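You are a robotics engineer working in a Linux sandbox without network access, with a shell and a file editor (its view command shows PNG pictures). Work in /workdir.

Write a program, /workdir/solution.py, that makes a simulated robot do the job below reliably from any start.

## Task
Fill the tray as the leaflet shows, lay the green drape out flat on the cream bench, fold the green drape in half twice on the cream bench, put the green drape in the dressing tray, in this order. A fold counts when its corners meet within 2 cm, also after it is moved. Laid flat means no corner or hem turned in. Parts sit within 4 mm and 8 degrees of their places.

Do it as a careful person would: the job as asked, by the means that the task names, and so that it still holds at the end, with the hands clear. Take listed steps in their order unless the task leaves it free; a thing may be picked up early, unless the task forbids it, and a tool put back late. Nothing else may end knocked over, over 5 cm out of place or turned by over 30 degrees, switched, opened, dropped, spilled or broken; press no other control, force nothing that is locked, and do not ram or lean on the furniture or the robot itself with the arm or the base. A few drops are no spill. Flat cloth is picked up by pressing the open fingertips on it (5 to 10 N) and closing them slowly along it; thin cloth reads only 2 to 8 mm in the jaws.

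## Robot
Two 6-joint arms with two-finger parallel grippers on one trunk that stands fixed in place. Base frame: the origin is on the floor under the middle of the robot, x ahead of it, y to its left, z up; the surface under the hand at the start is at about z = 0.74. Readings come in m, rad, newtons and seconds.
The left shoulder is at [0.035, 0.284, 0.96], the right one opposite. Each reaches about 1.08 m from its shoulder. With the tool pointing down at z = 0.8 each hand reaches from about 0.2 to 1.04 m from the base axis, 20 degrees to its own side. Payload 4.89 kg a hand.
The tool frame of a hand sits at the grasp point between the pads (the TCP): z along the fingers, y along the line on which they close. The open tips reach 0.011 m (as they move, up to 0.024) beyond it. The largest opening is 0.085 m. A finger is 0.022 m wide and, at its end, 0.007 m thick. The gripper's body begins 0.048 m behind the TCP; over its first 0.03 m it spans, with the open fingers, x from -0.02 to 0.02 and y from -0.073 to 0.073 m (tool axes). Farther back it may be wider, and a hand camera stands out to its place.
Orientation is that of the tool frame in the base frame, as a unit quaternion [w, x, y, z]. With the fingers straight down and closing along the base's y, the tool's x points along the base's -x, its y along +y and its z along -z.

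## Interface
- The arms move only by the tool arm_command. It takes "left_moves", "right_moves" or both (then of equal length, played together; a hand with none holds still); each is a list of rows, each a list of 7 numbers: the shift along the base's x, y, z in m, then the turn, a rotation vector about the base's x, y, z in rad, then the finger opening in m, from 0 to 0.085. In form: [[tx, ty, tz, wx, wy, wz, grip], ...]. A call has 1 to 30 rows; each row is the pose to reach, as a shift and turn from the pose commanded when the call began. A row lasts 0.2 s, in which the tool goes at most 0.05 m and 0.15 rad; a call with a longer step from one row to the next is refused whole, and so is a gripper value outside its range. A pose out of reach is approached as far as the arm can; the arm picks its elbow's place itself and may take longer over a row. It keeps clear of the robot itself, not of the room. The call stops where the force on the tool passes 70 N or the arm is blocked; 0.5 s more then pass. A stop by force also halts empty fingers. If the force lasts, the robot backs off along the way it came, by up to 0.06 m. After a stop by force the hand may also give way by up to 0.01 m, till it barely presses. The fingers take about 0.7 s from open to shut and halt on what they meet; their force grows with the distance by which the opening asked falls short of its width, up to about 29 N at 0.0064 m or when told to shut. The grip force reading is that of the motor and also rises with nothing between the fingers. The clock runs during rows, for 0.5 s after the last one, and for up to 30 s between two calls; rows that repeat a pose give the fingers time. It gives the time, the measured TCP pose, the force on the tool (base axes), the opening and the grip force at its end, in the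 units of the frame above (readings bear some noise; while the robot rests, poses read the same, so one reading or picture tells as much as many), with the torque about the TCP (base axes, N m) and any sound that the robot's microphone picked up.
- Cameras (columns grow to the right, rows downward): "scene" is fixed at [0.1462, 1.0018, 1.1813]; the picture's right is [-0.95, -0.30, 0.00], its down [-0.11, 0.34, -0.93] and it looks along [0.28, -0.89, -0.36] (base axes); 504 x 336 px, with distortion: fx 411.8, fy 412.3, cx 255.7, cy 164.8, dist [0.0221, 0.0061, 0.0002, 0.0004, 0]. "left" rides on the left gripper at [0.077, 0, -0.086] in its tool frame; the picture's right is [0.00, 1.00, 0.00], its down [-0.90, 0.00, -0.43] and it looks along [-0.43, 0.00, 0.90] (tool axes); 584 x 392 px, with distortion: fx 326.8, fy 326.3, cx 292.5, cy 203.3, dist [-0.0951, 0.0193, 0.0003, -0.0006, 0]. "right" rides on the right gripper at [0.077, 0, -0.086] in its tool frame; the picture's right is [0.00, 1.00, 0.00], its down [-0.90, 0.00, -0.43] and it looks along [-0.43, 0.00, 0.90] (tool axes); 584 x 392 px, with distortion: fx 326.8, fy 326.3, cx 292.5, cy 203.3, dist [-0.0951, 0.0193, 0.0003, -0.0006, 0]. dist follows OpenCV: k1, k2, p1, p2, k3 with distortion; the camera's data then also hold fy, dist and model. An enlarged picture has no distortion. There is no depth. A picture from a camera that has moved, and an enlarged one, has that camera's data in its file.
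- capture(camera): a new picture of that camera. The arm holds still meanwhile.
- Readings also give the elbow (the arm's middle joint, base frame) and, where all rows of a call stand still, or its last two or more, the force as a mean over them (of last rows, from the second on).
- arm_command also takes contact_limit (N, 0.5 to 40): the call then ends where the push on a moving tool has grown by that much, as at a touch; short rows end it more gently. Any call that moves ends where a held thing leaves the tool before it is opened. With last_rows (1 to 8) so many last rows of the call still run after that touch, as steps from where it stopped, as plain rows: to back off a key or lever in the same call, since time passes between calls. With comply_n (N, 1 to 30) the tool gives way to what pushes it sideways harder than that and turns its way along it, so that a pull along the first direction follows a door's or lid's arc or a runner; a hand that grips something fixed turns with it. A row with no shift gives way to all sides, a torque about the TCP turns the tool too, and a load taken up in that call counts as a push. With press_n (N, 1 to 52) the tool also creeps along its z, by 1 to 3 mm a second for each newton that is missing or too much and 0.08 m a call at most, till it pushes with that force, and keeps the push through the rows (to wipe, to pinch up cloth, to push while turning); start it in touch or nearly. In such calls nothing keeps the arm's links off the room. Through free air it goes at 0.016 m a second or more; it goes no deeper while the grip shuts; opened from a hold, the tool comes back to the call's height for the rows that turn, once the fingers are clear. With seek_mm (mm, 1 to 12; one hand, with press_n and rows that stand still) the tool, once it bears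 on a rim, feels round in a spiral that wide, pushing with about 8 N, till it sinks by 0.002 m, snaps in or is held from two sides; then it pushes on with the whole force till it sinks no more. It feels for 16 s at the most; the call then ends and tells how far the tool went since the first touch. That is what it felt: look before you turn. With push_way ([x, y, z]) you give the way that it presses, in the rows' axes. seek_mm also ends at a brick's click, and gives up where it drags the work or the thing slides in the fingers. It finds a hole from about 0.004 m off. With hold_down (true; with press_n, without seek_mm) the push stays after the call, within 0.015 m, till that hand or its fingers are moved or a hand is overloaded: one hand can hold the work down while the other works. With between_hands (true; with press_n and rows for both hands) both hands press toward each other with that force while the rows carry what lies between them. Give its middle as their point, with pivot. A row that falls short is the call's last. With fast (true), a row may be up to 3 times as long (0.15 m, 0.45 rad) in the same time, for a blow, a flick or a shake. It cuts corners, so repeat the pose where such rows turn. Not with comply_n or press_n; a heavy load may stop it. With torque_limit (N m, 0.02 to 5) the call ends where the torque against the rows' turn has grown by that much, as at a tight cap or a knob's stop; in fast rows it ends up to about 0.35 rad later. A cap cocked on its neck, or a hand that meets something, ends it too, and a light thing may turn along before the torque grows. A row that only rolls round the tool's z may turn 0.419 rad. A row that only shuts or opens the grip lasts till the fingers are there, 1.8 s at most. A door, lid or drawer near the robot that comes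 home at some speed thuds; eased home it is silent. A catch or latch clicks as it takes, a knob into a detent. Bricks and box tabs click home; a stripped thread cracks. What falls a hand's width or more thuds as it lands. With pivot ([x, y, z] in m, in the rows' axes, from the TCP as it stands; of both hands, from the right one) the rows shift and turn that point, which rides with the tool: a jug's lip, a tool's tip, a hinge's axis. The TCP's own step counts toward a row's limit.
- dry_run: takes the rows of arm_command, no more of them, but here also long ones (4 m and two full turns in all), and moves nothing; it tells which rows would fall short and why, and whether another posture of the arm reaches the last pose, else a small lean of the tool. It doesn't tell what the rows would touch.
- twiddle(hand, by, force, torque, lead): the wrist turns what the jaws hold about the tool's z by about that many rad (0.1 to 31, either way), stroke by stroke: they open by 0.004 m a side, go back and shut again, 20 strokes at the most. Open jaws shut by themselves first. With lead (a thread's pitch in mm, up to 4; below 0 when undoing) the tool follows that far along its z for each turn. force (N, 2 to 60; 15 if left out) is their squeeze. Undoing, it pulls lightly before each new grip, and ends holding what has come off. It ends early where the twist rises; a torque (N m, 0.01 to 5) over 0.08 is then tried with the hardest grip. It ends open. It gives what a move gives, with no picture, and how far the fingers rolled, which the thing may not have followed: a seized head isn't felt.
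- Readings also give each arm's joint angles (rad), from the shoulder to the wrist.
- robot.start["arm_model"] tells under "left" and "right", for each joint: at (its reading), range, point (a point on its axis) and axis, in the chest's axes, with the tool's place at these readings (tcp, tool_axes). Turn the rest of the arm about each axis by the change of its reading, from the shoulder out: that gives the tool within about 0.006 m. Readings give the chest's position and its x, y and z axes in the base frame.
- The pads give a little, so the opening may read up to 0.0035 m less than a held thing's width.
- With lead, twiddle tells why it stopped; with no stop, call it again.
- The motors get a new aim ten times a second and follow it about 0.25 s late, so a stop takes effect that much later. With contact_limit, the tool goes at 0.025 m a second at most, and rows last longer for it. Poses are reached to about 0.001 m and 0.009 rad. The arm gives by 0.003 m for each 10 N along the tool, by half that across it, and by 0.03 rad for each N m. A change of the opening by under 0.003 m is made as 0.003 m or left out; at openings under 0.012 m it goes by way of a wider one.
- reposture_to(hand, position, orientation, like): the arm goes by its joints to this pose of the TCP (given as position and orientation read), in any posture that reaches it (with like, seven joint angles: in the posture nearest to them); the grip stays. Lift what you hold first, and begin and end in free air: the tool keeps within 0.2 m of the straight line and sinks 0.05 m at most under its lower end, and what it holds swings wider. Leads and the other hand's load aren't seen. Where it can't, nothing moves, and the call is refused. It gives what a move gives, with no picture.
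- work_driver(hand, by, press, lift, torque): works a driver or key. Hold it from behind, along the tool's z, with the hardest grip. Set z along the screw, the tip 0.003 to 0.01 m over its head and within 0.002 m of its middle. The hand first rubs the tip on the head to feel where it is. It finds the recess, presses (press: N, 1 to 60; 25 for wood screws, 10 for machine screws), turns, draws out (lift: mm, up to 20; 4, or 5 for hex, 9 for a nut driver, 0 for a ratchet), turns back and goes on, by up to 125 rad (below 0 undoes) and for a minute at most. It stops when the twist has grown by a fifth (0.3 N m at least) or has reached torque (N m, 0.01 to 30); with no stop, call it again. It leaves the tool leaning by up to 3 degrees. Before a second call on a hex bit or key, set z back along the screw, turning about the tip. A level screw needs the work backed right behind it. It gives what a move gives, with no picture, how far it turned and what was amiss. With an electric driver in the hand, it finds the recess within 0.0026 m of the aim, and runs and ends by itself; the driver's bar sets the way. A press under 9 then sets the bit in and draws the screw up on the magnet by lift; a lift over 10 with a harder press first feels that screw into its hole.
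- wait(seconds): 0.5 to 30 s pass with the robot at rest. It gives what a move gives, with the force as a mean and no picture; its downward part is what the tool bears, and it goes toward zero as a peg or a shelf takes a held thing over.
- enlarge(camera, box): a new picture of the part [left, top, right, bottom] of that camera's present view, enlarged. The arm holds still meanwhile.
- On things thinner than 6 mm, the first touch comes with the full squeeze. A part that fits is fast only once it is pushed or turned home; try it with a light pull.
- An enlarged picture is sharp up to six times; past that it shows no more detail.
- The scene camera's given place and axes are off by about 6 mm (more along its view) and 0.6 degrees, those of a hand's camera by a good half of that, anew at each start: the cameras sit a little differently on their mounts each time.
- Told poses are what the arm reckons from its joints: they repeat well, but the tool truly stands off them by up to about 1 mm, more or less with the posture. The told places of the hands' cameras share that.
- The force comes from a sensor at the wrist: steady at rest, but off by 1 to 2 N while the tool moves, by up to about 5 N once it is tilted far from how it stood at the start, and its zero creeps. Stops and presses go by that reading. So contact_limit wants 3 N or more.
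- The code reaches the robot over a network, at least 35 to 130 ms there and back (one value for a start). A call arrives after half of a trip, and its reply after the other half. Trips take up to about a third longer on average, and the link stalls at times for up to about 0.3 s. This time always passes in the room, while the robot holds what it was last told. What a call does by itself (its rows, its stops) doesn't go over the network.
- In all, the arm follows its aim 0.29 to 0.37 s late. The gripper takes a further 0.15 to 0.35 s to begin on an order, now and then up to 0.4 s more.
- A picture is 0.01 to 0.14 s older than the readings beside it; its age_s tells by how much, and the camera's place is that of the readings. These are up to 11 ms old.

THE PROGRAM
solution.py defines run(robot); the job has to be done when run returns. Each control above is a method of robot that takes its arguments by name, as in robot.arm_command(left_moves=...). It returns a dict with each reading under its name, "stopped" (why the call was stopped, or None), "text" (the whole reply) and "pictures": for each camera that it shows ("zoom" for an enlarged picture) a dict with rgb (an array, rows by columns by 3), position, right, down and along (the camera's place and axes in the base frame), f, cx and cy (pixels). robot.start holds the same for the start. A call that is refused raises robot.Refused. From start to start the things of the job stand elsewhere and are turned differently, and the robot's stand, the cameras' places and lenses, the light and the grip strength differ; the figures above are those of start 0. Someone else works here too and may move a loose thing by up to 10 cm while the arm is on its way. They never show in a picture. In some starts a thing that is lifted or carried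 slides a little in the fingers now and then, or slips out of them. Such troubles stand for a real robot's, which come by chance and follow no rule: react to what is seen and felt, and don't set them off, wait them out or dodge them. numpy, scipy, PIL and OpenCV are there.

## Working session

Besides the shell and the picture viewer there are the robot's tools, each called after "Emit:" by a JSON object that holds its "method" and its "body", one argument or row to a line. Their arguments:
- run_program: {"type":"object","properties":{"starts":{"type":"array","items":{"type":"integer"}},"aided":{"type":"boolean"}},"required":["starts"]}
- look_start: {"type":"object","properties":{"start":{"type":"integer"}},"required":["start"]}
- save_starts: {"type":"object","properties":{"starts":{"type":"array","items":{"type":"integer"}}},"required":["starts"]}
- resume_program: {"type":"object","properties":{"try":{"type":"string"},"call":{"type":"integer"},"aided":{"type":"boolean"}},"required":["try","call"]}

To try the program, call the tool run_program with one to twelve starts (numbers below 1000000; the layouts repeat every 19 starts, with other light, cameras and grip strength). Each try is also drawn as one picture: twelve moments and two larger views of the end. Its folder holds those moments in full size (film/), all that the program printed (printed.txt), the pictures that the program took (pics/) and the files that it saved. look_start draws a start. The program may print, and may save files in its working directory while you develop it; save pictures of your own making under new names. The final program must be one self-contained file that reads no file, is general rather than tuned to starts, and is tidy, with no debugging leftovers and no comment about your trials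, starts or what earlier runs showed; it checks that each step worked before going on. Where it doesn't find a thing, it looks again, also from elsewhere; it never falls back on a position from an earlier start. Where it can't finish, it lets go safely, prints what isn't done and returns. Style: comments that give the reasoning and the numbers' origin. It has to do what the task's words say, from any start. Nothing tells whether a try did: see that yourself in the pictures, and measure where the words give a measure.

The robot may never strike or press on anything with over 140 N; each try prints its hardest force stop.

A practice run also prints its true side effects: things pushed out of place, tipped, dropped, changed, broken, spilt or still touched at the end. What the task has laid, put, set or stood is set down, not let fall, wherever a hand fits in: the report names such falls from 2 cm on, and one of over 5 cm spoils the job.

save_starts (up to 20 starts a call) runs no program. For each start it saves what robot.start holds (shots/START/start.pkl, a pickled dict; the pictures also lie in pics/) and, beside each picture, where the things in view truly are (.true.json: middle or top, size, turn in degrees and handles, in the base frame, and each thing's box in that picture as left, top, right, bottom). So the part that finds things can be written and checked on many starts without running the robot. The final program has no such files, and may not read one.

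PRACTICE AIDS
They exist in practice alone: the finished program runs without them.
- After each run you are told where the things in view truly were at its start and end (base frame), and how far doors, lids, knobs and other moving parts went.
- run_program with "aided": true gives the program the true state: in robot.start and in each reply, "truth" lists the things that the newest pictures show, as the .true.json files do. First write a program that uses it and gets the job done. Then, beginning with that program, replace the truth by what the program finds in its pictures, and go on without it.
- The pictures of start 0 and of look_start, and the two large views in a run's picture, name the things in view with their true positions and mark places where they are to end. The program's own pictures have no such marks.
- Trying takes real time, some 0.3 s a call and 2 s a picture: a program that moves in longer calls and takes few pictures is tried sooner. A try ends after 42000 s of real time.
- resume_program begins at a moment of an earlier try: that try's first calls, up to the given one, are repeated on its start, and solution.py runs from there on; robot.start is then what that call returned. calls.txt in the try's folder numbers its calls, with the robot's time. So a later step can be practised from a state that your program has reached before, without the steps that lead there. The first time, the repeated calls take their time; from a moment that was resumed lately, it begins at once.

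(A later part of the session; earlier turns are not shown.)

```bash
cd /workdir; sed -n 1,330p src/50_drape.py
```

```text
# ---------------------------------------------------------------- handling the drape

HOLDS_CLOTH = 0.0012        # one layer reads about 0.0025 in the jaws, none reads 0
ROUNDS = 100
# Openings that mean a sound grip. Less is a layer short; more is a ridge jammed crosswise.
ONE_LAYER, TWO_LAYERS, FOUR_LAYERS = (0.0017, 0.014), (0.0034, 0.01), (0.0036, 0.016)


class Draper:
    """Spreads, folds and packs the drape.

    The cloth keeps a crease where it is bent right back, and it slides badly. So it is always
    lifted clear and then drawn on, trailing on the side on which it leaves the fingers."""

    def __init__(self, bench):
        self.bench, self.arms = bench, bench.arms
        self.misses = 0         # pinches that failed since the last good one
        self.stage = 'heap'     # then 'kite', then 'open'
        self.areas = []         # how open it has come in each round since the last kite
        self.press = {}         # how the fingertips are being pressed on the cloth
        self.let_go_at = None   # where the right hand last left a corner

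    # -- looking

    def outline(self, picture):
        front, y = self.bench.front, self.bench.tray.middle[1]
        # The bench ends 0.835 left of the tray's middle; the scrubs beyond it are greenish too.
        z = BENCH + {'halved': 0.004, 'quartered': 0.006, 'packed': 0.01}.get(self.stage, 0.002)
        return Outline(Patch(picture, (front - 0.08, y - 0.25), (front + 0.7, y + 0.87), z, 0.001))

    def view(self):
        """The drape's whole outline, seen from above by the nearer hand."""
        self.arms.rise(HANDS, HOVER)
        hand, other, y = ('right', 'left', 0.06) if self.stage == 'packed' else ('left', 'right', 0.4)
        self.bench.park(other)
        eye = self.bench.eyes[hand]
        place = np.array([self.bench.front + 0.05, self.bench.tray.middle[1] + y])
        if self.stage == 'packed':
            place[0] += 0.1
        for shift in ((0, 0), (0.05, 0), (-0.06, 0), (0.1, -0.2), (0.1, 0.15)):
            picture = eye.look_from(place + shift, 1.3)
            if not eye.bench_tint.any():
                eye.learn_cast(picture)
            try:
                outline = self.outline(picture)
            except Snag:
                continue
            if outline.whole:
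                return outline
            place[1] = (outline.points[:, 1].min() + outline.points[:, 1].max()) / 2
        raise Snag('the drape is not to be seen whole')

    def learn_left_camera(self):
        """Seen from one point at several yaws, the drape must come out at the same place."""
        eye, middle, sightings = self.bench.eyes['left'], self.view().middle, []
        for yaw in (45, -30, -105):
            picture = eye.look_from(middle - [0.05, 0], 1.26, yaw, pitch=-20)
            outline = self.outline(picture)
            if outline.whole:
                sightings.append((picture, [0], outline.middle[None]))
        if len(sightings) < 2 or np.ptp([s[2] for s in sightings], axis=0).max() > 0.025:
            raise Snag('the views of the drape disagree')
        eye.learn_mount(sightings, np.zeros((1, 2)), CLOTH)

    def still_there(self, hand, outline, xy):
        """Whether the hand, hovering over that place, sees the border where it was."""
        patch = self.bench.eyes[hand].look().around(xy, 0.08, CLOTH, 0.001)
        green = is_green(patch).astype(np.uint8)
        from_border = sum(cv2.distanceTransform(m, cv2.DIST_L2, 3) for m in (green, 1 - green))
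        where = patch.index(outline.points[distance(outline.points, outline.at(outline.nearest(xy))) < 0.03])
        seen = patch.seen[where]
        return seen.sum() < 5 or np.median(from_border[where][seen]) * patch.pixel < 0.016

    # -- taking hold

    def level_ground(self, xy):
        """Whether a fingertip there stands on the bench, or on the tray's free floor."""
        tray = self.bench.tray
        inside = tray.gap(xy) < -0.02 and xy[1] > tray.middle[1] + 0.02
        return xy[0] > self.bench.front + 0.002 and (tray.gap(xy) > 0.013 or inside)

    def pinch_pose(self, hand, xy, yaw, pitch=0):
        """Fingertips on the cloth at xy, or None if out of reach.

        Both tips must bear, so the hand may only pitch; past 35 degrees its camera would touch."""
        tips = xy + np.outer([-0.03, 0, 0.03], toward(yaw + 90))
        if not all(map(self.level_ground, tips)):
            return None
        for p in sorted(range(-35, 36), key=lambda p: abs(p - pitch)):
            target = by_tips(pose(xy, BENCH, yaw, p * toward(yaw)))
            if p * np.sign(pitch) >= abs(pitch) and reachable(hand, changed(target, rise=0.05), 0.004):
                return target
        return None

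    def approach(self, targets, opening):
        return {hand: [changed(p, rise=0.11, grip=opening), changed(p, rise=0.05, grip=opening),
                       changed(p, rise=0.01, grip=opening)] for hand, p in targets.items()}

    def possible(self, targets, *hang):
        """Whether the hands can pinch there and then, if its figures are given, hang the cloth."""
        if any(p is None for p in targets.values()):
            return False
        paths = self.approach(targets, 0.05)
        if hang:
            for hand, path in self.hang_paths(targets, *hang).items():
                paths[hand] += [tips_at(hand, p) for p in path]
        return self.arms.can(paths)

    def touch_down(self, outline, targets, opening, force=8):
        """Set the open fingertips on the cloth, both bearing."""
        paths = self.approach(targets, opening)
        self.arms.move({hand: path[:2] for hand, path in paths.items()})
        if not all(self.still_there(hand, outline, fingertips(p)[:2]) for hand, p in targets.items()):
            raise Snag('the drape has moved')
        free = {hand: self.arms.load(hand) for hand in targets}
        self.arms.move({hand: path[2:] for hand, path in paths.items()}, step=0.02, contact_limit=12)
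        self.press = {'press_n': force, 'push_way': [0, 0, -1]}
        self.level(free, opening)

    def level(self, free, opening):
        """Press, and roll each hand till its wrist feels both fingertips bear."""
        roll = dict.fromkeys(free, 0)
        for rows in (5, 2, 2, 2, 2, 2):
            self.arms.move({hand: [self.arms.aim[hand]] * rows for hand in free}, **self.press)
            rolled, bearing = {}, True
            for hand in free:
                p, (force, torque) = self.arms.aim[hand], self.arms.load(hand) - free[hand]
                torque -= np.cross(attitude(p).apply([0, 0, TIP]), force * [1, 1, 0])
                lever = torque[:2] @ toward(p[YAW]) / max(force[2], 1)
                if force[2] < 4:
                    bearing = False
                elif abs(lever) > 0.2 * opening:
                    side = np.sign(lever)       # the finger that bears; halve the step on overshoot
                    size = abs(roll[hand]) or 1
                    roll[hand] = side * size * (0.5 if side * roll[hand] < 0 else 1)
                    tip = [0, side * (opening / 2 + 0.003), TIP]
                    rolled[hand] = [changed(tilted_about(p, roll[hand] * toward(p[YAW] + 90), tip),
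                                            rise=0.0005)]
            if rolled:
                self.arms.move(rolled)
            elif bearing:
                return

    def check_grip(self, hands, readings):
        self.arms.grip(hands, 0)
        if all(readings[0] <= self.arms.width(hand) < readings[1] for hand in hands):
            self.misses, self.stage = 0, 'heap'     # which it will be, should it slip on the way
            return
        self.misses += 1
        self.arms.move({hand: [changed(self.arms.aim[hand], rise=0.004)] for hand in hands})
        self.release(hands)
        raise Snag('the pinch did not take the cloth')

    def pinch(self, outline, targets, opening=0.046):
        """Press the open fingertips on the cloth and close them slowly along it."""
        # How a ridge buckles depends on the opening, so it is varied after a miss.
        self.touch_down(outline, targets, opening + (0, 0.004, -0.004)[self.misses % 3])
        self.arms.grip(targets, 0, rows=12, **self.press)
        self.check_grip(targets, ONE_LAYER)

    def pinch_double(self, outline, targets):
        """In one stroke the under layer stays low and drops out. So a short one arches both first."""
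        aim = self.arms.aim
        self.touch_down(outline, targets, 0.038, force=10)
        self.arms.grip(HANDS, 0.016, rows=6, **self.press)
        self.arms.move({h: [changed(aim[h], rise=0.007), changed(aim[h], rise=0.007, grip=0.049)]
                        for h in HANDS})
        self.arms.move({h: [aim[h]] * 5 for h in HANDS}, **self.press)
        self.arms.grip(HANDS, 0, rows=12, **self.press)
        self.check_grip(HANDS, TWO_LAYERS)
        # Lifted slowly, the fingers have time to follow the ridge as its foot narrows.
        for rise, step in ((0.009, 0.0015), (0.015, 0.004)):
            self.arms.move({h: [changed(aim[h], rise=rise)] for h in HANDS}, step, HOLDS_CLOTH)

    def release(self, hands, opening=0.05):
        self.arms.grip(hands, opening, rows=3)
        self.arms.move({hand: [changed(self.arms.aim[hand], rise=0.07)] for hand in hands})

    # -- laying down

    def carry(self, paths, step=0.03):
        """Move the fingertips, with the cloth in them, through these poses."""
        self.arms.move({h: [tips_at(h, p) for p in paths[h]] for h in paths}, step, HOLDS_CLOTH)

    def hang_paths(self, grasps, right_xy, drop, slack=0, twists=None):
        """The fingertips' way up, till they stand side by side with the right ones at right_xy.

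        Each wrist turns with the line between the hands, or by its own twist."""
        start = {hand: at_tips(grasps[hand]) for hand in HANDS}
        line = start['left'][:2] - start['right'][:2]
        span, turn = np.linalg.norm(line) - slack, 90 - heading(line)
        twists = twists or dict.fromkeys(HANDS, turn)
        first, last = start['right'][:2] + line / 2, np.add(right_xy, [0, span / 2])
        low, high = BENCH + min(drop + 0.04, 0.24), BENCH + drop + 0.04
        paths = {hand: [] for hand in HANDS}
        for t in np.linspace(0, 1, 2 + int(abs(turn) / 25)):
            for hand, side in zip(HANDS, (0.5, -0.5)):
                xy = first + (last - first) * t + side * span * turned(unit(line), turn * t)
                paths[hand].append(pose(xy, low + (high - low) * min(1, 1.5 * t),
                                        start[hand][YAW] + twists[hand] * t,
                                        turned(start[hand][TILT], twists[hand] * t)))
        return paths

    def hang(self, *figures):
        """Lift the cloth clear with both hands. Gives the fingertip poses."""
        paths = self.hang_paths(self.arms.aim, *figures)
        self.carry(paths, step=0.035)
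        return {hand: path[-1] for hand, path in paths.items()}

    def pull_taut(self, hung):
        """The left hand draws away till it feels the pull, or a whole hem's length is reached."""
        left, most = self.arms.aim['left'], SIDE - 0.035 - hung['left'][1] + hung['right'][1]
        if most > 0:
            self.arms.go('left', changed(left, left[:2] + [0, most]), step=0.005, contact_limit=3,
                         hold=HOLDS_CLOTH)
            hung['left'][1] += self.arms.aim['left'][1] - left[1] - 0.005

    def follow(self, hung, profile):
        """Both hands go through these (x, shift along y, z) side by side."""
        self.carry({hand: [changed(p, (x + p[0] - hung['right'][0], p[1] + y), z) for x, y, z in profile]
                    for hand, p in hung.items()})

    def draw_on(self, hung, end, height, aside=0):
        """Draw the hanging cloth up over the bench's front edge, which smooths it, and let go."""
        front = self.bench.front
        self.follow(hung, [(front - 0.025, 0, BENCH + 0.06), (front + 0.04, 0, BENCH + 0.04),
                           (end - 0.03, aside, BENCH + 0.03), (end, aside, BENCH + height)])
        self.release(HANDS)

    def lane(self):
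        """Where the right hand starts and ends a full length: beside the tray, within its reach."""
        front, y = self.bench.front, self.bench.tray.middle[1] + 0.265
        roomy = reachable('right', pose((front + 0.41, y + 0.03), BENCH + 0.06, tilt=(20, 11)))
        return np.array([front - 0.025, y + 0.03 * roomy]), front + 0.39 + 0.02 * roomy

    # -- spreading

    def lay_kite(self, outline):
        """Hung by one corner, the drape falls into a kite with the opposite corner at its tip."""
        corners = [c.index for c in ranked(outline, outline.corners())]
        for i in corners[self.misses // 2:] + list(range(0, len(outline.points), 25)):
            inward = heading(outline.inward(i))
            # It will trail toward -122 degrees; the wrist must have room to turn with it.
            turn = (-122 - inward + 210) % 360 - 210
            for yaw in (inward, wrapped(inward + 180)):
                target = self.pinch_pose('left', outline.at(i) + 0.033 * outline.inward(i), yaw)
                if -150 < min(yaw, yaw + turn) <= max(yaw, yaw + turn) < 125 \
                        and self.possible({'left': target}):
                    self.pinch(outline, {'left': target}, opening=0.044)
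                    return self.trail(yaw + turn)
        raise Snag('the drape cannot be taken anywhere')

    def trail(self, yaw):
        """Lay what hangs from the left hand along the bench, its tip toward the tray.

        The hand comes down at a flat angle at first, or the tip would roll under."""
        start = at_tips(self.arms.aim['left'])
        foot = np.array([self.bench.front + 0.06, self.bench.tray.middle[1] + 0.185])
        hang = pose(foot, BENCH + 0.54, yaw)
        self.carry({'left': [changed(start, z=max(start[2], BENCH + 0.25)), hang]}, step=0.04)
        short = max(0, self.clearance(foot) - 0.04)
        self.carry({'left': [pose(foot + along * toward(58), BENCH + z, yaw) for along, z in (
            (0, 0.54 - short), (0.26, 0.45 - short), (0.37, 0.37 - short),
            (0.69 - short, 0.06), (0.72 - short, 0.012))]}, step=0.035)
        self.release(['left'])
        self.stage, self.areas = 'kite', []

    def clearance(self, foot):
        """How high over that place the hanging cloth ends, from how much bench shows under it."""
        back, height, most = 0.38, 0.3, 0.63
        picture = self.bench.eyes['right'].look_from(foot + [0.03, -back], BENCH + height, 90, pitch=25)
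        patch = Patch(picture, foot - [0.2, 0.1], foot + [0.2, most], BENCH, 0.003)
        green = cv2.morphologyEx(is_green(patch).astype(np.uint8), cv2.MORPH_OPEN, np.ones((3, 3)))
        beyond = (patch.xy[green > 0, 1] - foot[1]).min(initial=most)
        return height * beyond / (beyond + back)

    def holds(self, outline, right, left):
        """Ways to pinch the border at two of its points: the poses, and each wrist's later turn.

        The cloth buckles best along its weave, so the fingers close along a hem or square to it
        where they can, and only else across the corner."""
        def hold(hand, i, inset, ends, yaw, pitch=0, inward=None):
            """`ends` is the heading of the way into the cloth once it is laid; `yaw`, the hand's then."""
            way = outline.inward(i, 20 if inset > 0.02 else 12)
            turn = (ends - heading(way if inward is None else inward) + 90) % 360 - 90
            return self.pinch_pose(hand, outline.at(i) + inset * way, yaw - turn, pitch), turn

        if self.stage == 'kite':
            # The hands stand close, so their wrists lean apart. The hem at the tip shows the weave.
            weave = outline.inward(right + 22)
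            ways = [(hold('right', right - 18, 0.017, 180, 90, pitch, weave),
                     hold('left', left, 0.036, 180, 90, -pitch, weave)) for pitch in (12, 22)]
            ways += [(hold('right', right, 0.033, 135, 135, pitch), hold('left', left, 0.03, 180, -45, pitch))
                     for pitch in (12, 24, 34)]
        else:
            rights = [hold('right', right + 16, 0.014, 180, 0), hold('right', right, 0.033, 135, 135),
                      hold('right', right, 0.033, 135, -45)]
            lefts = [hold('left', left - 16, 0.014, 180, 0), hold('left', left, 0.033, 225, 45)]
            ways = [(r, l) for r in rights for l in lefts]
        first = (0, 0, 2, 3)[self.misses % 4]       # two misses speak against that way
        for (right, right_turn), (left, left_turn) in ways[first:] + ways[:first]:
            yield {'right': right, 'left': left}, {'right': right_turn, 'left': left_turn}

    def pairs(self, outline):
        """Pairs of border points, for the right and the left hand, by which to hang the drape."""
        corners = outline.corners()

        def corner_near(i):
            close = [c.index for c in corners if distance(c.xy, outline.at(i)) < 0.045]
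            return min(close, key=lambda k: distance(outline.at(k), outline.at(i)), default=i)

        def along(start, sense, span):
            steps = start + sense * np.arange(len(outline.points))
            return steps[np.argmax(distance(outline.at(steps), outline.at(start)) > span)]

        if self.stage == 'kite':
            tip = corner_near(int(np.argmin(outline.points @ toward(58))))
            return [(tip, along(tip, 1, span)) for span in (0.19, 0.16, 0.22)]
        known = corner_near(outline.nearest(self.let_go_at + 0.033 * toward(-45)))
        side = [c.index for c in corners if is_square(c) and 0.22 < distance(c.xy, outline.at(known)) < 0.42
                and -40 < heading(outline.at(known) - c.xy) < 50]
        side.sort(key=lambda i: (known - i) % len(outline.points))
        return [(i, known) for i in side + [corner_near(int(np.argmin(outline.points @ toward(45))))]
                if distance(outline.at(i), outline.at(known)) > 0.22]

    def lay_by_two(self, outline):
        """Hang the drape from both hands and lay it out. False if there is no such hold.
```

```bash
cd /workdir; sed -n 330,470p src/50_drape.py; cat src/90_run.py
```

```text
        The hem under the right hand then hangs free and comes to lie on the right, so that the
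        next round can take both of its corners."""
        drop, aside = (0.46, 0.05) if self.stage == 'kite' else (SIDE, 0)
        begin, end = self.lane()
        for right, left in self.pairs(outline):
            for targets, twists in self.holds(outline, right, left):
                figures = begin + [0, aside], drop, 0.025, twists
                if self.possible(targets, *figures):
                    self.pinch(outline, targets)
                    hung = self.hang(*figures)
                    self.pull_taut(hung)
                    hung['left'][0] += 0.003
                    self.draw_on(hung, end, 0.011, -aside)
                    self.stage, self.let_go_at = 'open', np.array([end, begin[1]])
                    return True
        return False

    def spread(self, outline):
        """One round toward a flat drape."""
        # Corners that leave it doubled, and no more open, three times over were no true ones.
        if not self.misses:
            self.areas.append(outline.area / SIDE ** 2)
        stuck = len(self.areas) > 3 and max(self.areas[-3:]) < min(self.areas[-4] + 0.05, 0.85)
        stuck |= len(self.areas) > 1 and self.areas[-1] < 0.4       # two corners are caught up
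        if self.stage not in ('kite', 'open') or stuck or self.misses > 3 or not self.lay_by_two(outline):
            self.stage = 'heap'
            self.lay_kite(outline)

    def put_down(self):
        """After a mishap: lay whatever is still held on the bench, and open the hands."""
        holding = [h for h in HANDS if self.arms.aim[h][GRIP] < 0.001 < self.arms.width(h)]
        if not holding:
            return
        for hand in set(HANDS) - set(holding):
            self.arms.grip([hand], 0.05)
            self.bench.park(hand)
        if holding == ['left']:
            return self.trail(np.clip(self.arms.aim['left'][YAW], -140, 90))
        x = np.mean([self.arms.aim[h][0] for h in holding]) - self.bench.front
        self.arms.rise(holding, BENCH + 0.5)
        self.arms.move({h: [changed(self.arms.aim[h], self.arms.aim[h][:2] + [ahead - x, 0], BENCH + z)
                            for ahead, z in ((0.08, 0.54), (0.22, 0.42), (0.32, 0.06))] for h in holding})
        self.release(holding)

    # -- folding

    def fold_across(self, outline):
        """Lifted by its middle line, the drape hangs in two equal halves."""
        right, left = outline.middle_line(0, 1, 2, 3)
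        across = unit(left - right)
        targets = {'left': self.pinch_pose('left', left - 0.017 * across, heading(across) - 180),
                   'right': self.pinch_pose('right', right + 0.017 * across, heading(across))}
        figures = self.lane()[0], SIDE / 2
        if not self.possible(targets, *figures):
            return self.spread(outline)
        self.pinch(outline, targets)
        self.draw_on(self.hang(*figures), self.bench.front + 0.215, 0.011)
        self.stage = 'halved'

    def fold_along(self, outline):
        """The same with the short middle line; the hands lean apart to fit one behind the other."""
        near, far = outline.middle_line(0, 3, 1, 2)
        along, figures = unit(far - near), (self.lane()[0], SIDE / 2)
        near = near + 0.0015 * turned(along, 90)    # the right half ends outside in the bend
        for pitch in (12, 20, 28):
            targets = {'left': self.pinch_pose('left', far - 0.016 * along, heading(along), -pitch),
                       'right': self.pinch_pose('right', near + 0.016 * along, heading(along), pitch)}
            if self.possible(targets, *figures):
                self.pinch_double(outline, targets)
                self.draw_on(self.hang(*figures), self.bench.front + 0.22, 0.014)
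                self.stage = 'quartered'
                return
        self.spread(outline)

    def scoop(self, outline):
        """Take the folded drape by its far edge.

        A pinch on top would leave the lowest of four layers behind. So one finger presses on
        the packet, hard enough to hold all four, while the other turns the edge up against it."""
        _, far_right, far_left, _ = outline.box()
        across, opening, depth, thickness = unit(far_left - far_right), 0.05, 0.033, 0.005
        outward = turned(across, -90)
        ends = {'left': (far_left - 0.032 * across, heading(across) - 180),
                'right': (far_right + 0.022 * across, heading(across))}

        def roll(width):
            """The outer finger slides on the bench up to the edge, and rises 6 mm as it pushes it."""
            lower = thickness - 0.006 * np.clip((depth - 0.001 - width) / 0.009, 0, 1)
            return np.degrees(np.arcsin(lower / (max(width, 0.016) + 0.007)))

        self.touch_down(outline, {
            hand: by_tips(pose(xy + (opening / 2 - depth) * outward, BENCH + 0.004, yaw,
                               -roll(opening) * outward))
            for hand, (xy, yaw) in ends.items()}, opening, force=14)
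        paths = {}
        for hand, side in zip(HANDS, (-1, 1)):
            start, paths[hand] = self.arms.aim[hand], []
            for width in [*np.linspace(opening, 0, 14)[1:], 0]:
                p = changed(start, start[:2] - outward * (opening - max(width, 0.006)) / 2, grip=width)
                paths[hand].append(tilted_about(p, (roll(opening) - roll(width)) * outward,
                                                [0, side * (width / 2 + 0.003), TIP]))
        self.arms.move(paths, **self.press)
        self.check_grip(HANDS, FOUR_LAYERS)

    def pack(self, outline):
        self.scoop(outline)
        span = distance(*[at_tips(self.arms.aim[hand])[:2] for hand in HANDS])
        rim, y = self.bench.tray.at(DRAPE_PLACE) - [TRAY_HALF[0], 0]
        hung = self.hang((rim - 0.02, y - span / 2), SIDE / 2)
        # The hands swing round the tray's front rim, against which the packet leans.
        arc = [(rim, TRAY_TOP) + 0.14 * toward(angle) for angle in (110, 80, 55, 35, 15)]
        arc += [(rim + 0.175, TRAY_TOP + 0.013), (rim + 0.205, TRAY_FLOOR + 0.014)]
        self.follow(hung, [(x, 0, z) for x, z in arc])
        self.release(HANDS, 0.06)
        self.stage = 'packed'

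    # -- the whole

    def work(self):
        """Look, judge the last step by the outline, and go on; or else spread the drape anew."""
        for _ in range(ROUNDS):
            try:
                self.put_down()
                outline = self.view()
                if self.misses > 2 and self.stage in ('halved', 'quartered'):
                    self.stage = 'heap'
                if self.stage == 'packed' and outline.is_box((0.18, 0.215), (0.18, 0.225), 0.016):
                    return
                elif self.stage == 'quartered' and outline.is_box((0.183, 0.208), (0.183, 0.211), 0.011):
                    self.pack(outline)
                elif self.stage == 'halved' and outline.is_box((0.183, 0.204), (0.372, 0.41), 0.013):
                    self.fold_along(outline)
                elif (outline.is_box((0.378, 0.41), (0.366, 0.41), 0.0115) and self.misses < 3
                      and -0.007 < outline.shear() < 0.0045):
                    self.fold_across(outline)
                else:
                    self.spread(outline)
            except Snag as snag:
                print('Trying again:', snag)
        raise GiveUp


def persist(step, tries, *args):
    for _ in range(tries):
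        try:
            return step(*args)
        except Snag as snag:
            print('Trying again:', snag)
    raise GiveUp


def run(robot):
    bench = Bench(robot)
    persist(bench.get_bearings, 3)
    filler = Filler(bench)
    for part in PARTS:
        try:
            persist(filler.place, 2, part)
        except GiveUp:
            print('gave up', part.name)
    draper = Draper(bench)
    persist(draper.learn_left_camera, 3)
    draper.work()
```

```bash
cd /workdir; cat src/20_parts.py src/30_fill.py src/40_outline.py
```

```text
# ---------------------------------------------------------------- the tray and the parts

# Colours as (tint, spread), with the bench at tint 0.
STEEL = (-0.08, 0.26), (0.25, 0.18)
INSERT_BLUE = (-0.41, 0.70), (0.18, 0.14)
CAP_BLUE = (-0.62, 0.72), (0.32, 0.25)
CAP_YELLOW = (0.15, -1.2), (0.22, 0.65)
CAP_RED = (0.95, 0.05), (0.45, 0.25)

# The tray is 0.27 by 0.40 and 0.022 high, with a floor 0.004 thick. Places in it are taken
# from its middle: the insert fills its right third, and the drape goes beside that.
TRAY_HALF = np.array([0.135, 0.2])
TRAY_TOP, TRAY_FLOOR = BENCH + 0.022, BENCH + 0.004
INSERT_MIDDLE, INSERT_SIZE = np.array([0, -0.135]), np.array([0.262, 0.122])
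DRAPE_PLACE = np.array([0, 0.06])

# A part is recognised by its top: the colour, radius and depth of its cap, or a pot's inside.
# `grasp` is the TCP's height over its foot: the pads take the straight wall near the top.
Part = namedtuple('Part', 'name colour top_radius top_depth radius height grasp hole')
PARTS = [       # in the leaflet's order, each with the hole that the leaflet gives it
    Part('first gallipot', STEEL, 0.0255, 0, 0.025, 0.040, 0.042, (-0.008, -0.112)),
    Part('second gallipot', STEEL, 0.0255, 0, 0.025, 0.040, 0.042, (-0.088, -0.112)),
    Part('iodine vial', CAP_YELLOW, 0.011, 0.012, 0.016, 0.078, 0.055, (0.082, -0.105)),
    Part('spirit vial', CAP_BLUE, 0.011, 0.012, 0.016, 0.078, 0.055, (0.082, -0.165)),
    Part('suture tube', CAP_RED, 0.013, 0.012, 0.013, 0.077, 0.055, (-0.048, -0.172)),
]
HOLES = np.array([part.hole for part in PARTS])
HOVER = BENCH + 0.135       # a TCP at this height has its fingertips 35 mm over the vials


class Tray:
    def __init__(self, middle, yaw):
        self.middle, self.yaw = middle, yaw

    def at(self, xy):
        return self.middle + turned(xy, self.yaw)

    def gap(self, xy):
        """How far outside the tray's rim these points are; below 0 inside it."""
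        return np.max(np.abs(turned(xy - self.middle, -self.yaw)) - TRAY_HALF, -1)


def find_insert(picture):
    """The tray's place to some 5 mm, from the outline of its blue insert."""
    patch = Patch(picture, (0.3, -0.75), (1.15, 0.1), TRAY_TOP, 0.002)
    mask = cv2.morphologyEx((patch.like(INSERT_BLUE) > 0.3).astype(np.uint8), cv2.MORPH_CLOSE,
                            np.ones((3, 3)))
    for outline in patch.outlines(mask)[:4]:
        middle, size, angle = cv2.minAreaRect(outline.astype(np.float32))
        if np.abs(sorted(size, reverse=True) - INSERT_SIZE).max() < 0.025:
            yaw = (angle + (90 if size[0] > size[1] else 0)) % 180 - 90
            return Tray(middle - turned(INSERT_MIDDLE, yaw), yaw)
    return None


def find_hole(picture, part, guess, leeway):
    def not_insert(patch):
        blue = patch.rgb[..., 2] - patch.rgb[..., 0]
        return np.clip(1 - blue / max(np.percentile(blue, 70), 1), 0, 1)

    xy, step = match_round(picture, guess, TRAY_TOP, part.radius + 0.0012, TRAY_TOP - TRAY_FLOOR,
                           leeway, not_insert, hollow=True)
    return xy if step > 0.3 else None


def find_top(picture, part, guess, leeway, foot=BENCH):
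    xy, step = match_round(picture, guess, foot + part.height, part.top_radius, part.top_depth,
                           leeway, lambda patch: patch.like(part.colour))
    return xy if step > 0.45 else None


def find_discs(patch, part, allowed):
    """Where a survey shows that part's top: a disc of its colour with none of it around."""
    reach = int((part.top_radius + 0.012) / patch.pixel)
    away = np.hypot(*np.mgrid[-reach:reach + 1, -reach:reach + 1]) * patch.pixel
    disc, ring = away < part.top_radius - 0.001, away > part.top_radius + 0.004
    score = cv2.filter2D(patch.like(part.colour), -1, disc / disc.sum() - ring / ring.sum())
    score[~allowed] = 0
    found = []
    while score.max() > 0.55:
        found.append(patch.xy[np.unravel_index(score.argmax(), score.shape)])
        score[distance(patch.xy, found[-1]) < 0.04] = 0
    return found


def find_front(picture, guess_y):
    """The x of the bench's front edge: the nearest line behind which all is cream."""
    patch = Patch(picture, (0.3, guess_y - 0.25), (0.7, guess_y + 0.45), BENCH, 0.001)
    cream = patch.like(((0, 0), (0.08, 0.09))).sum(1) / np.maximum(patch.seen.sum(1), 1)
    rising = gaussian_filter1d(cream, 2, order=1)
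    return patch.xy[np.argmax(rising > 0.6 * rising.max()) + 2, 0, 0]


class Bench:
    """The robot at its work place: the arms, their cameras, and where bench and tray are."""

    def __init__(self, robot):
        self.arms = Arms(robot)
        self.eyes = {hand: Eye(self.arms, hand) for hand in HANDS}
        self.tray = None
        self.front = None

    def park(self, hand):
        """Out of the other hand's way and view."""
        self.arms.rise([hand], HOVER)
        place = (0.5, 0.55) if hand == 'left' else (0.5, self.tray.middle[1] - 0.12)
        self.arms.go(hand, pose(place, 1.05, grip=OPEN))

    def find_tray(self):
        self.arms.rise(['right'], HOVER)
        eye = self.eyes['right']
        for place in ((0.5, -0.33), (0.4, -0.2), (0.4, -0.5), (0.62, -0.33)):
            picture = eye.look_from(place, 1.3)
            if self.front is None:
                eye.learn_cast(picture)
            self.tray = find_insert(picture)
            if self.tray:
                return picture
        raise Snag('the tray is not to be seen')

    def learn_right_camera(self, overview):
        """The holes leave 1 mm of play, less than the camera is off: fit it to those holes."""
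        eye, sightings = self.eyes['right'], []
        pictures = [eye.look_from(self.tray.at(INSERT_MIDDLE) - 0.11 * toward(yaw), 1.016, yaw)
                    for yaw in (-80, 0, 90)]
        for picture in pictures + [overview]:
            holes = [find_hole(picture, part, self.tray.at(part.hole), 0.018) for part in PARTS]
            which = [i for i, hole in enumerate(holes) if hole is not None]
            if len(which) >= 3:
                sightings.append((picture, which, np.array([holes[i] for i in which])))
        if len(sightings) < 3:
            raise Snag('the holes of the insert are not to be seen')
        self.tray = Tray(*eye.learn_mount(sightings, HOLES, TRAY_TOP))
        for picture, which, _ in sightings:
            i = which[0]
            hole = find_hole(picture, PARTS[i], self.tray.at(HOLES[i]), 0.018)
            if hole is None or distance(hole, self.tray.at(HOLES[i])) > 0.003:
                eye.mount = np.zeros(6)
                raise Snag('the views of the tray disagree')

    def survey(self, shift=(0, 0)):
        """A picture of the tray and the strip of bench around it."""
        self.arms.rise(['right'], HOVER)
        place = self.tray.middle + [-0.2, 0.05] + shift
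        return self.eyes['right'].look_from(place, 1.28, pitch=-15)

    def get_bearings(self):
        self.park('left')
        self.learn_right_camera(self.find_tray())
        self.front = find_front(self.survey(), self.tray.middle[1])


class Filler:
    """Puts the five parts into the insert with the right hand."""

    def __init__(self, bench):
        self.bench, self.arms, self.eye = bench, bench.arms, bench.eyes['right']
        self.placed = []
        self.others = []        # (xy, top height) of what stands about, from the latest survey

    def standing(self, picture, part):
        tray, front = self.bench.tray, self.bench.front
        # The leaflet, which pictures the same parts, begins 0.43 behind the front edge.
        patch = Patch(picture, (front - 0.04, tray.middle[1] - 0.42),
                      (front + 0.42, tray.middle[1] + 0.6), BENCH + part.height, 0.0015)
        x = patch.xy[..., 0]
        return find_discs(patch, part, (tray.gap(patch.xy) > 0) & (x > front) & (x < front + 0.39))

    def locate(self, part):
        for shift in ((0, 0), (0.1, 0.15), (0.1, -0.15)):
            picture = self.bench.survey(shift)
            found = self.standing(picture, part)
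            if found:
                self.others = [(xy, BENCH + kind.height) for kind in PARTS[1:]
                               for xy in self.standing(picture, kind) if distance(xy, found[0]) > 0.02]
                self.others += [(self.bench.tray.at(p.hole), TRAY_FLOOR + p.height) for p in self.placed]
                return found[0]
        raise Snag(f'the {part.name} is not to be seen')

    def roomiest_yaw(self, xy):
        """The yaw at which the open fingers keep clear of the rim and of other parts."""
        def room(yaw):
            fingers = xy + np.outer([-0.05, 0.05], toward(yaw + 90))
            gaps = [distance(fingers, other).min() - 0.025 for other, _ in self.others]
            return min(0.025, np.abs(self.bench.tray.gap(fingers)).min(), *gaps)
        return max((0, 30, -30, 60, -60, 90), key=room)

    def pick(self, part, xy):
        hover = pose(xy, HOVER, self.roomiest_yaw(xy), grip=2 * part.radius + 0.024)
        for _ in range(3):
            self.arms.go('right', changed(hover, xy))
            seen = find_top(self.eye.look(), part, xy, 0.025)
            if seen is None:
                raise Snag(f'the {part.name} is not where it was')
            xy, error = seen, distance(seen, xy)
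            if error < 0.006:
                break
        if self.arms.go('right', changed(hover, xy, rise=-0.01), changed(hover, xy, BENCH + part.grasp),
                        step=0.02, contact_limit=8):
            raise Snag(f'something is in the way at the {part.name}')
        self.arms.grip(['right'], 0)
        if abs(self.arms.width('right') - 2 * part.radius) > 0.0035:
            self.let_go(part)
            raise Snag(f'the fingers missed the {part.name}')

    def carry(self, part, xy):
        """To that place, 2 cm over whatever is on the way and no higher, in case it slips."""
        start = self.arms.aim['right']
        tops = [top for other, top in self.others if off_segment(other, start[:2], xy) < 0.07]
        z = max(tops + [TRAY_TOP]) + 0.02 + part.grasp
        self.arms.go('right', changed(start, z=max(z, start[2])), pose(xy, z), hold=part.radius)

    def lower(self, part, xy, ground):
        """Down till it touches; gives how far its foot then is over the ground."""
        self.arms.go('right', pose(xy, ground + part.grasp - 0.004), step=0.005, contact_limit=5,
                     hold=part.radius)
        return self.arms.aim['right'][2] - part.grasp - ground

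    def let_go(self, part):
        self.arms.grip(['right'], 2 * part.radius + 0.016)
        self.arms.rise(['right'], HOVER)

    def insert(self, part):
        """Gives the hole's place, or None if the part could not be got into it."""
        hole = self.bench.tray.at(part.hole)
        # From a little beyond the hole the camera sees it past the part's foot.
        self.carry(part, hole + [0.045 if part.colour == STEEL else 0.03, 0])
        hole = find_hole(self.eye.look(), part, hole, 0.01)
        if hole is None:
            return None
        above = self.arms.aim['right']
        self.arms.go('right', changed(above, hole), pose(hole, TRAY_TOP + part.grasp + 0.015),
                     step=0.03, hold=part.radius)
        if self.lower(part, hole, TRAY_FLOOR) > 0.008:
            self.arms.go('right', *[self.arms.aim['right']] * 3, press_n=10, seek_mm=4, hold=part.radius)
            if self.arms.aim['right'][2] - part.grasp > TRAY_TOP - 0.004:
                return None
        return hole

    def seated(self, picture, part, hole):
        patch = picture.around(hole, part.top_radius, TRAY_FLOOR + part.height, 0.0005)
        top = (distance(patch.xy, hole) < part.top_radius - 0.003) & patch.seen
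        return top.any() and patch.like(part.colour)[top].mean() > 0.5

    def place(self, part):
        home = self.locate(part)
        self.pick(part, home)
        hole = self.insert(part)
        if hole is None:
            self.carry(part, home)
            self.lower(part, home, BENCH)
            self.let_go(part)
            self.bench.find_tray()
            raise Snag(f'the {part.name} did not go into its hole')
        self.let_go(part)
        if not self.seated(self.eye.look_from(hole - [0.077, 0], 1.0), part, hole):
            raise Snag(f'the {part.name} does not sit in its hole')
        self.placed.append(part)


# ---------------------------------------------------------------- seeing the drape

SIDE = 0.39                 # the drape is a square of this side
CLOTH = BENCH + 0.002

# `ahead` and `behind` are the straight edges that leave a corner anticlockwise and clockwise,
# as vectors; `blunt` is how far the cloth falls short of the point where they would meet.
Corner = namedtuple('Corner', 'index xy angle blunt ahead behind')


def is_green(patch):
    return (patch.tint[..., 0] < -0.23) & (patch.tint[..., 1] < 0.3) & patch.seen


def fit_line(points):
    middle = points.mean(0)
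    return middle, np.linalg.svd(points - middle, full_matrices=False)[2][0]


def crossing(a, b):
    along = np.linalg.lstsq(np.array([a[1], -b[1]]).T, b[0] - a[0], rcond=None)[0]
    return a[0] + along[0] * a[1]


class Outline:
    """The drape's border as seen from above, anticlockwise, with a point every 2 mm."""

    STEP = 0.002

    def __init__(self, patch):
        mask = cv2.morphologyEx(is_green(patch).astype(np.uint8), cv2.MORPH_OPEN, np.ones((3, 3)))
        blobs = patch.outlines(mask)
        self.area = cv2.contourArea(blobs[0].astype(np.float32)) if blobs else 0
        if self.area < 0.008:
            raise Snag('the drape is not to be seen')
        self.patch = patch
        raw = gaussian_filter1d(blobs[0], 1.5, axis=0, mode='wrap')
        raw = np.vstack([raw, raw[:1]])
        length = np.r_[0, np.cumsum(distance(raw[1:], raw[:-1]))]
        steps = np.arange(0, length[-1], self.STEP)
        self.points = np.stack([np.interp(steps, length, raw[:, k]) for k in (0, 1)], -1)
        view = cv2.erode(patch.seen.astype(np.uint8), np.ones((7, 7)), borderValue=0)
        self.whole = bool(view[patch.index(blobs[0])].all())
        moments = cv2.moments(self.points.astype(np.float32))
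        self.middle = np.array([moments['m10'], moments['m01']]) / moments['m00']

    def at(self, i):
        return self.points[np.asarray(i) % len(self.points)]

    def straight(self, i, sense):
        """For how many points the border runs on straight from point i. Hems are a bit wavy."""
        for count in range(8, len(self.points) // 2):
            run = self.at(i + sense * np.arange(2, count + 1))
            off = off_segment(run, run[0], run[-1])
            if off.max() > 0.002 + 0.015 * count * self.STEP:
                tail = max(count - 16, 0)
                return 2 + tail + int(off[tail:].argmax()) if off.argmax() >= tail else count
        return len(self.points) // 2

    def corners(self):
        """All the places where the border turns by roughly a right angle."""
        index = np.arange(len(self.points))
        turn = wrapped(heading((self.at(index + 12) - self.points).T)
                       - heading((self.points - self.at(index - 12)).T))
        found = []
        for i in index[(turn > 55) & (turn == maximum_filter1d(turn, 21, mode='wrap'))]:
            counts = {sense: self.straight(i, sense) for sense in (1, -1)}
            lines = [fit_line(self.at(i + sense * np.arange(3, np.clip(count, 10, 28))))
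                     for sense, count in counts.items()]
            xy = crossing(*lines)
            if distance(xy, self.points[i]) < 0.02:
                angle = (heading(lines[1][0] - xy) - heading(lines[0][0] - xy)) % 360
                found.append(Corner(i, xy, angle, distance(self.points, xy).min(),
                                    *[self.at(i + s * count) - xy for s, count in counts.items()]))
        return found

    def nearest(self, xy):
        return int(distance(self.points, xy).argmin())

    def inward(self, i, reach=20):
        """The way into the cloth at point i; at a corner, its bisector."""
        return turned(unit(self.at(i + reach) - self.at(i - reach)), 90)

    def roughness(self, xy):
        """How much the shade varies around a place: little where the cloth lies smooth."""
        shade = np.log(self.patch.rgb[..., 1] + 4)[distance(self.patch.xy, xy) < 0.02]
        return shade.std()

    def box(self):
        """The corners of the four-sided figure that fits the border, from near right on."""
        rough = cv2.boxPoints(cv2.minAreaRect(self.points.astype(np.float32))).astype(float)
        rough = np.array(sorted(rough, key=lambda xy: heading(xy - rough.mean(0))))
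        lines = []
        for a, b in zip(rough, np.roll(rough, -1, 0)):
            near = self.points[off_segment(self.points, a + (b - a) * 0.2, b - (b - a) * 0.2) < 0.025]
            if len(near) < 10:
                return rough
            lines.append(fit_line(near))
        return np.array([crossing(lines[i - 1], lines[i]) for i in range(4)])

    def tips(self):
        """The cloth's own corners, in the same order. Hems bulge, so they differ from the box's."""
        box = self.box()
        return np.array([self.points[np.argmax(self.points @ (xy - box.mean(0)))] for xy in box])

    def middle_line(self, *corners):
        """From the middle between the first two of these corners to that between the other two."""
        a, b = self.tips()[list(corners)].reshape(2, 2, 2).mean(1)
        line = a, unit(b - a)
        return [crossing(line, fit_line(self.points[distance(self.points, self.at(self.nearest(xy))) < 0.03]))
                for xy in (a, b)]

    def shear(self):
        """How far the near side is shifted to the left of the far side."""
        near_right, far_right, far_left, near_left = self.tips()
        across = unit(far_left + near_left - far_right - near_right)
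        return (near_right + near_left - far_right - far_left) @ across / 2

    def sides(self):
        """The lengths of the right, far, left and near side."""
        box = self.box()
        return distance(box, np.roll(box, -1, 0))

    def flaw(self):
        """How far the border and its four-sided figure stray from each other, at the most."""
        box = self.box()
        stray = np.min([off_segment(self.points, box[i - 1], box[i]) for i in range(4)], 0)
        return max(stray.max(), *(distance(self.points, corner).min() for corner in box))

    def is_box(self, depth, width, flaw):
        """Whether it is a neat rectangle; depth (along x) and width are each (least, most)."""
        sides = self.sides()
        return (depth[0] < sides[::2].min() and sides[::2].max() < depth[1]
                and width[0] < sides[1::2].min() and sides[1::2].max() < width[1] and self.flaw() < flaw)


def is_square(corner):
    return abs(corner.angle - 90) < 22 and corner.blunt < 0.007


def bisector(corner):
    return unit(unit(corner.ahead) + unit(corner.behind))


def ranked(outline, corners):
    """True corners of the cloth first: they are square, sharp, straight-edged and smooth.

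    Of these, one that points to the near right is the easiest to take."""
    def doubt(c):
        shorter = min(np.linalg.norm(c.ahead), np.linalg.norm(c.behind), 0.06)
        return (abs(c.angle - 90) / 20 + c.blunt / 0.002 - shorter / 0.04
                + outline.roughness(c.xy + 0.03 * bisector(c)) / 0.1 - 1.5 * bisector(c) @ toward(45))
    return sorted(corners, key=doubt)
```

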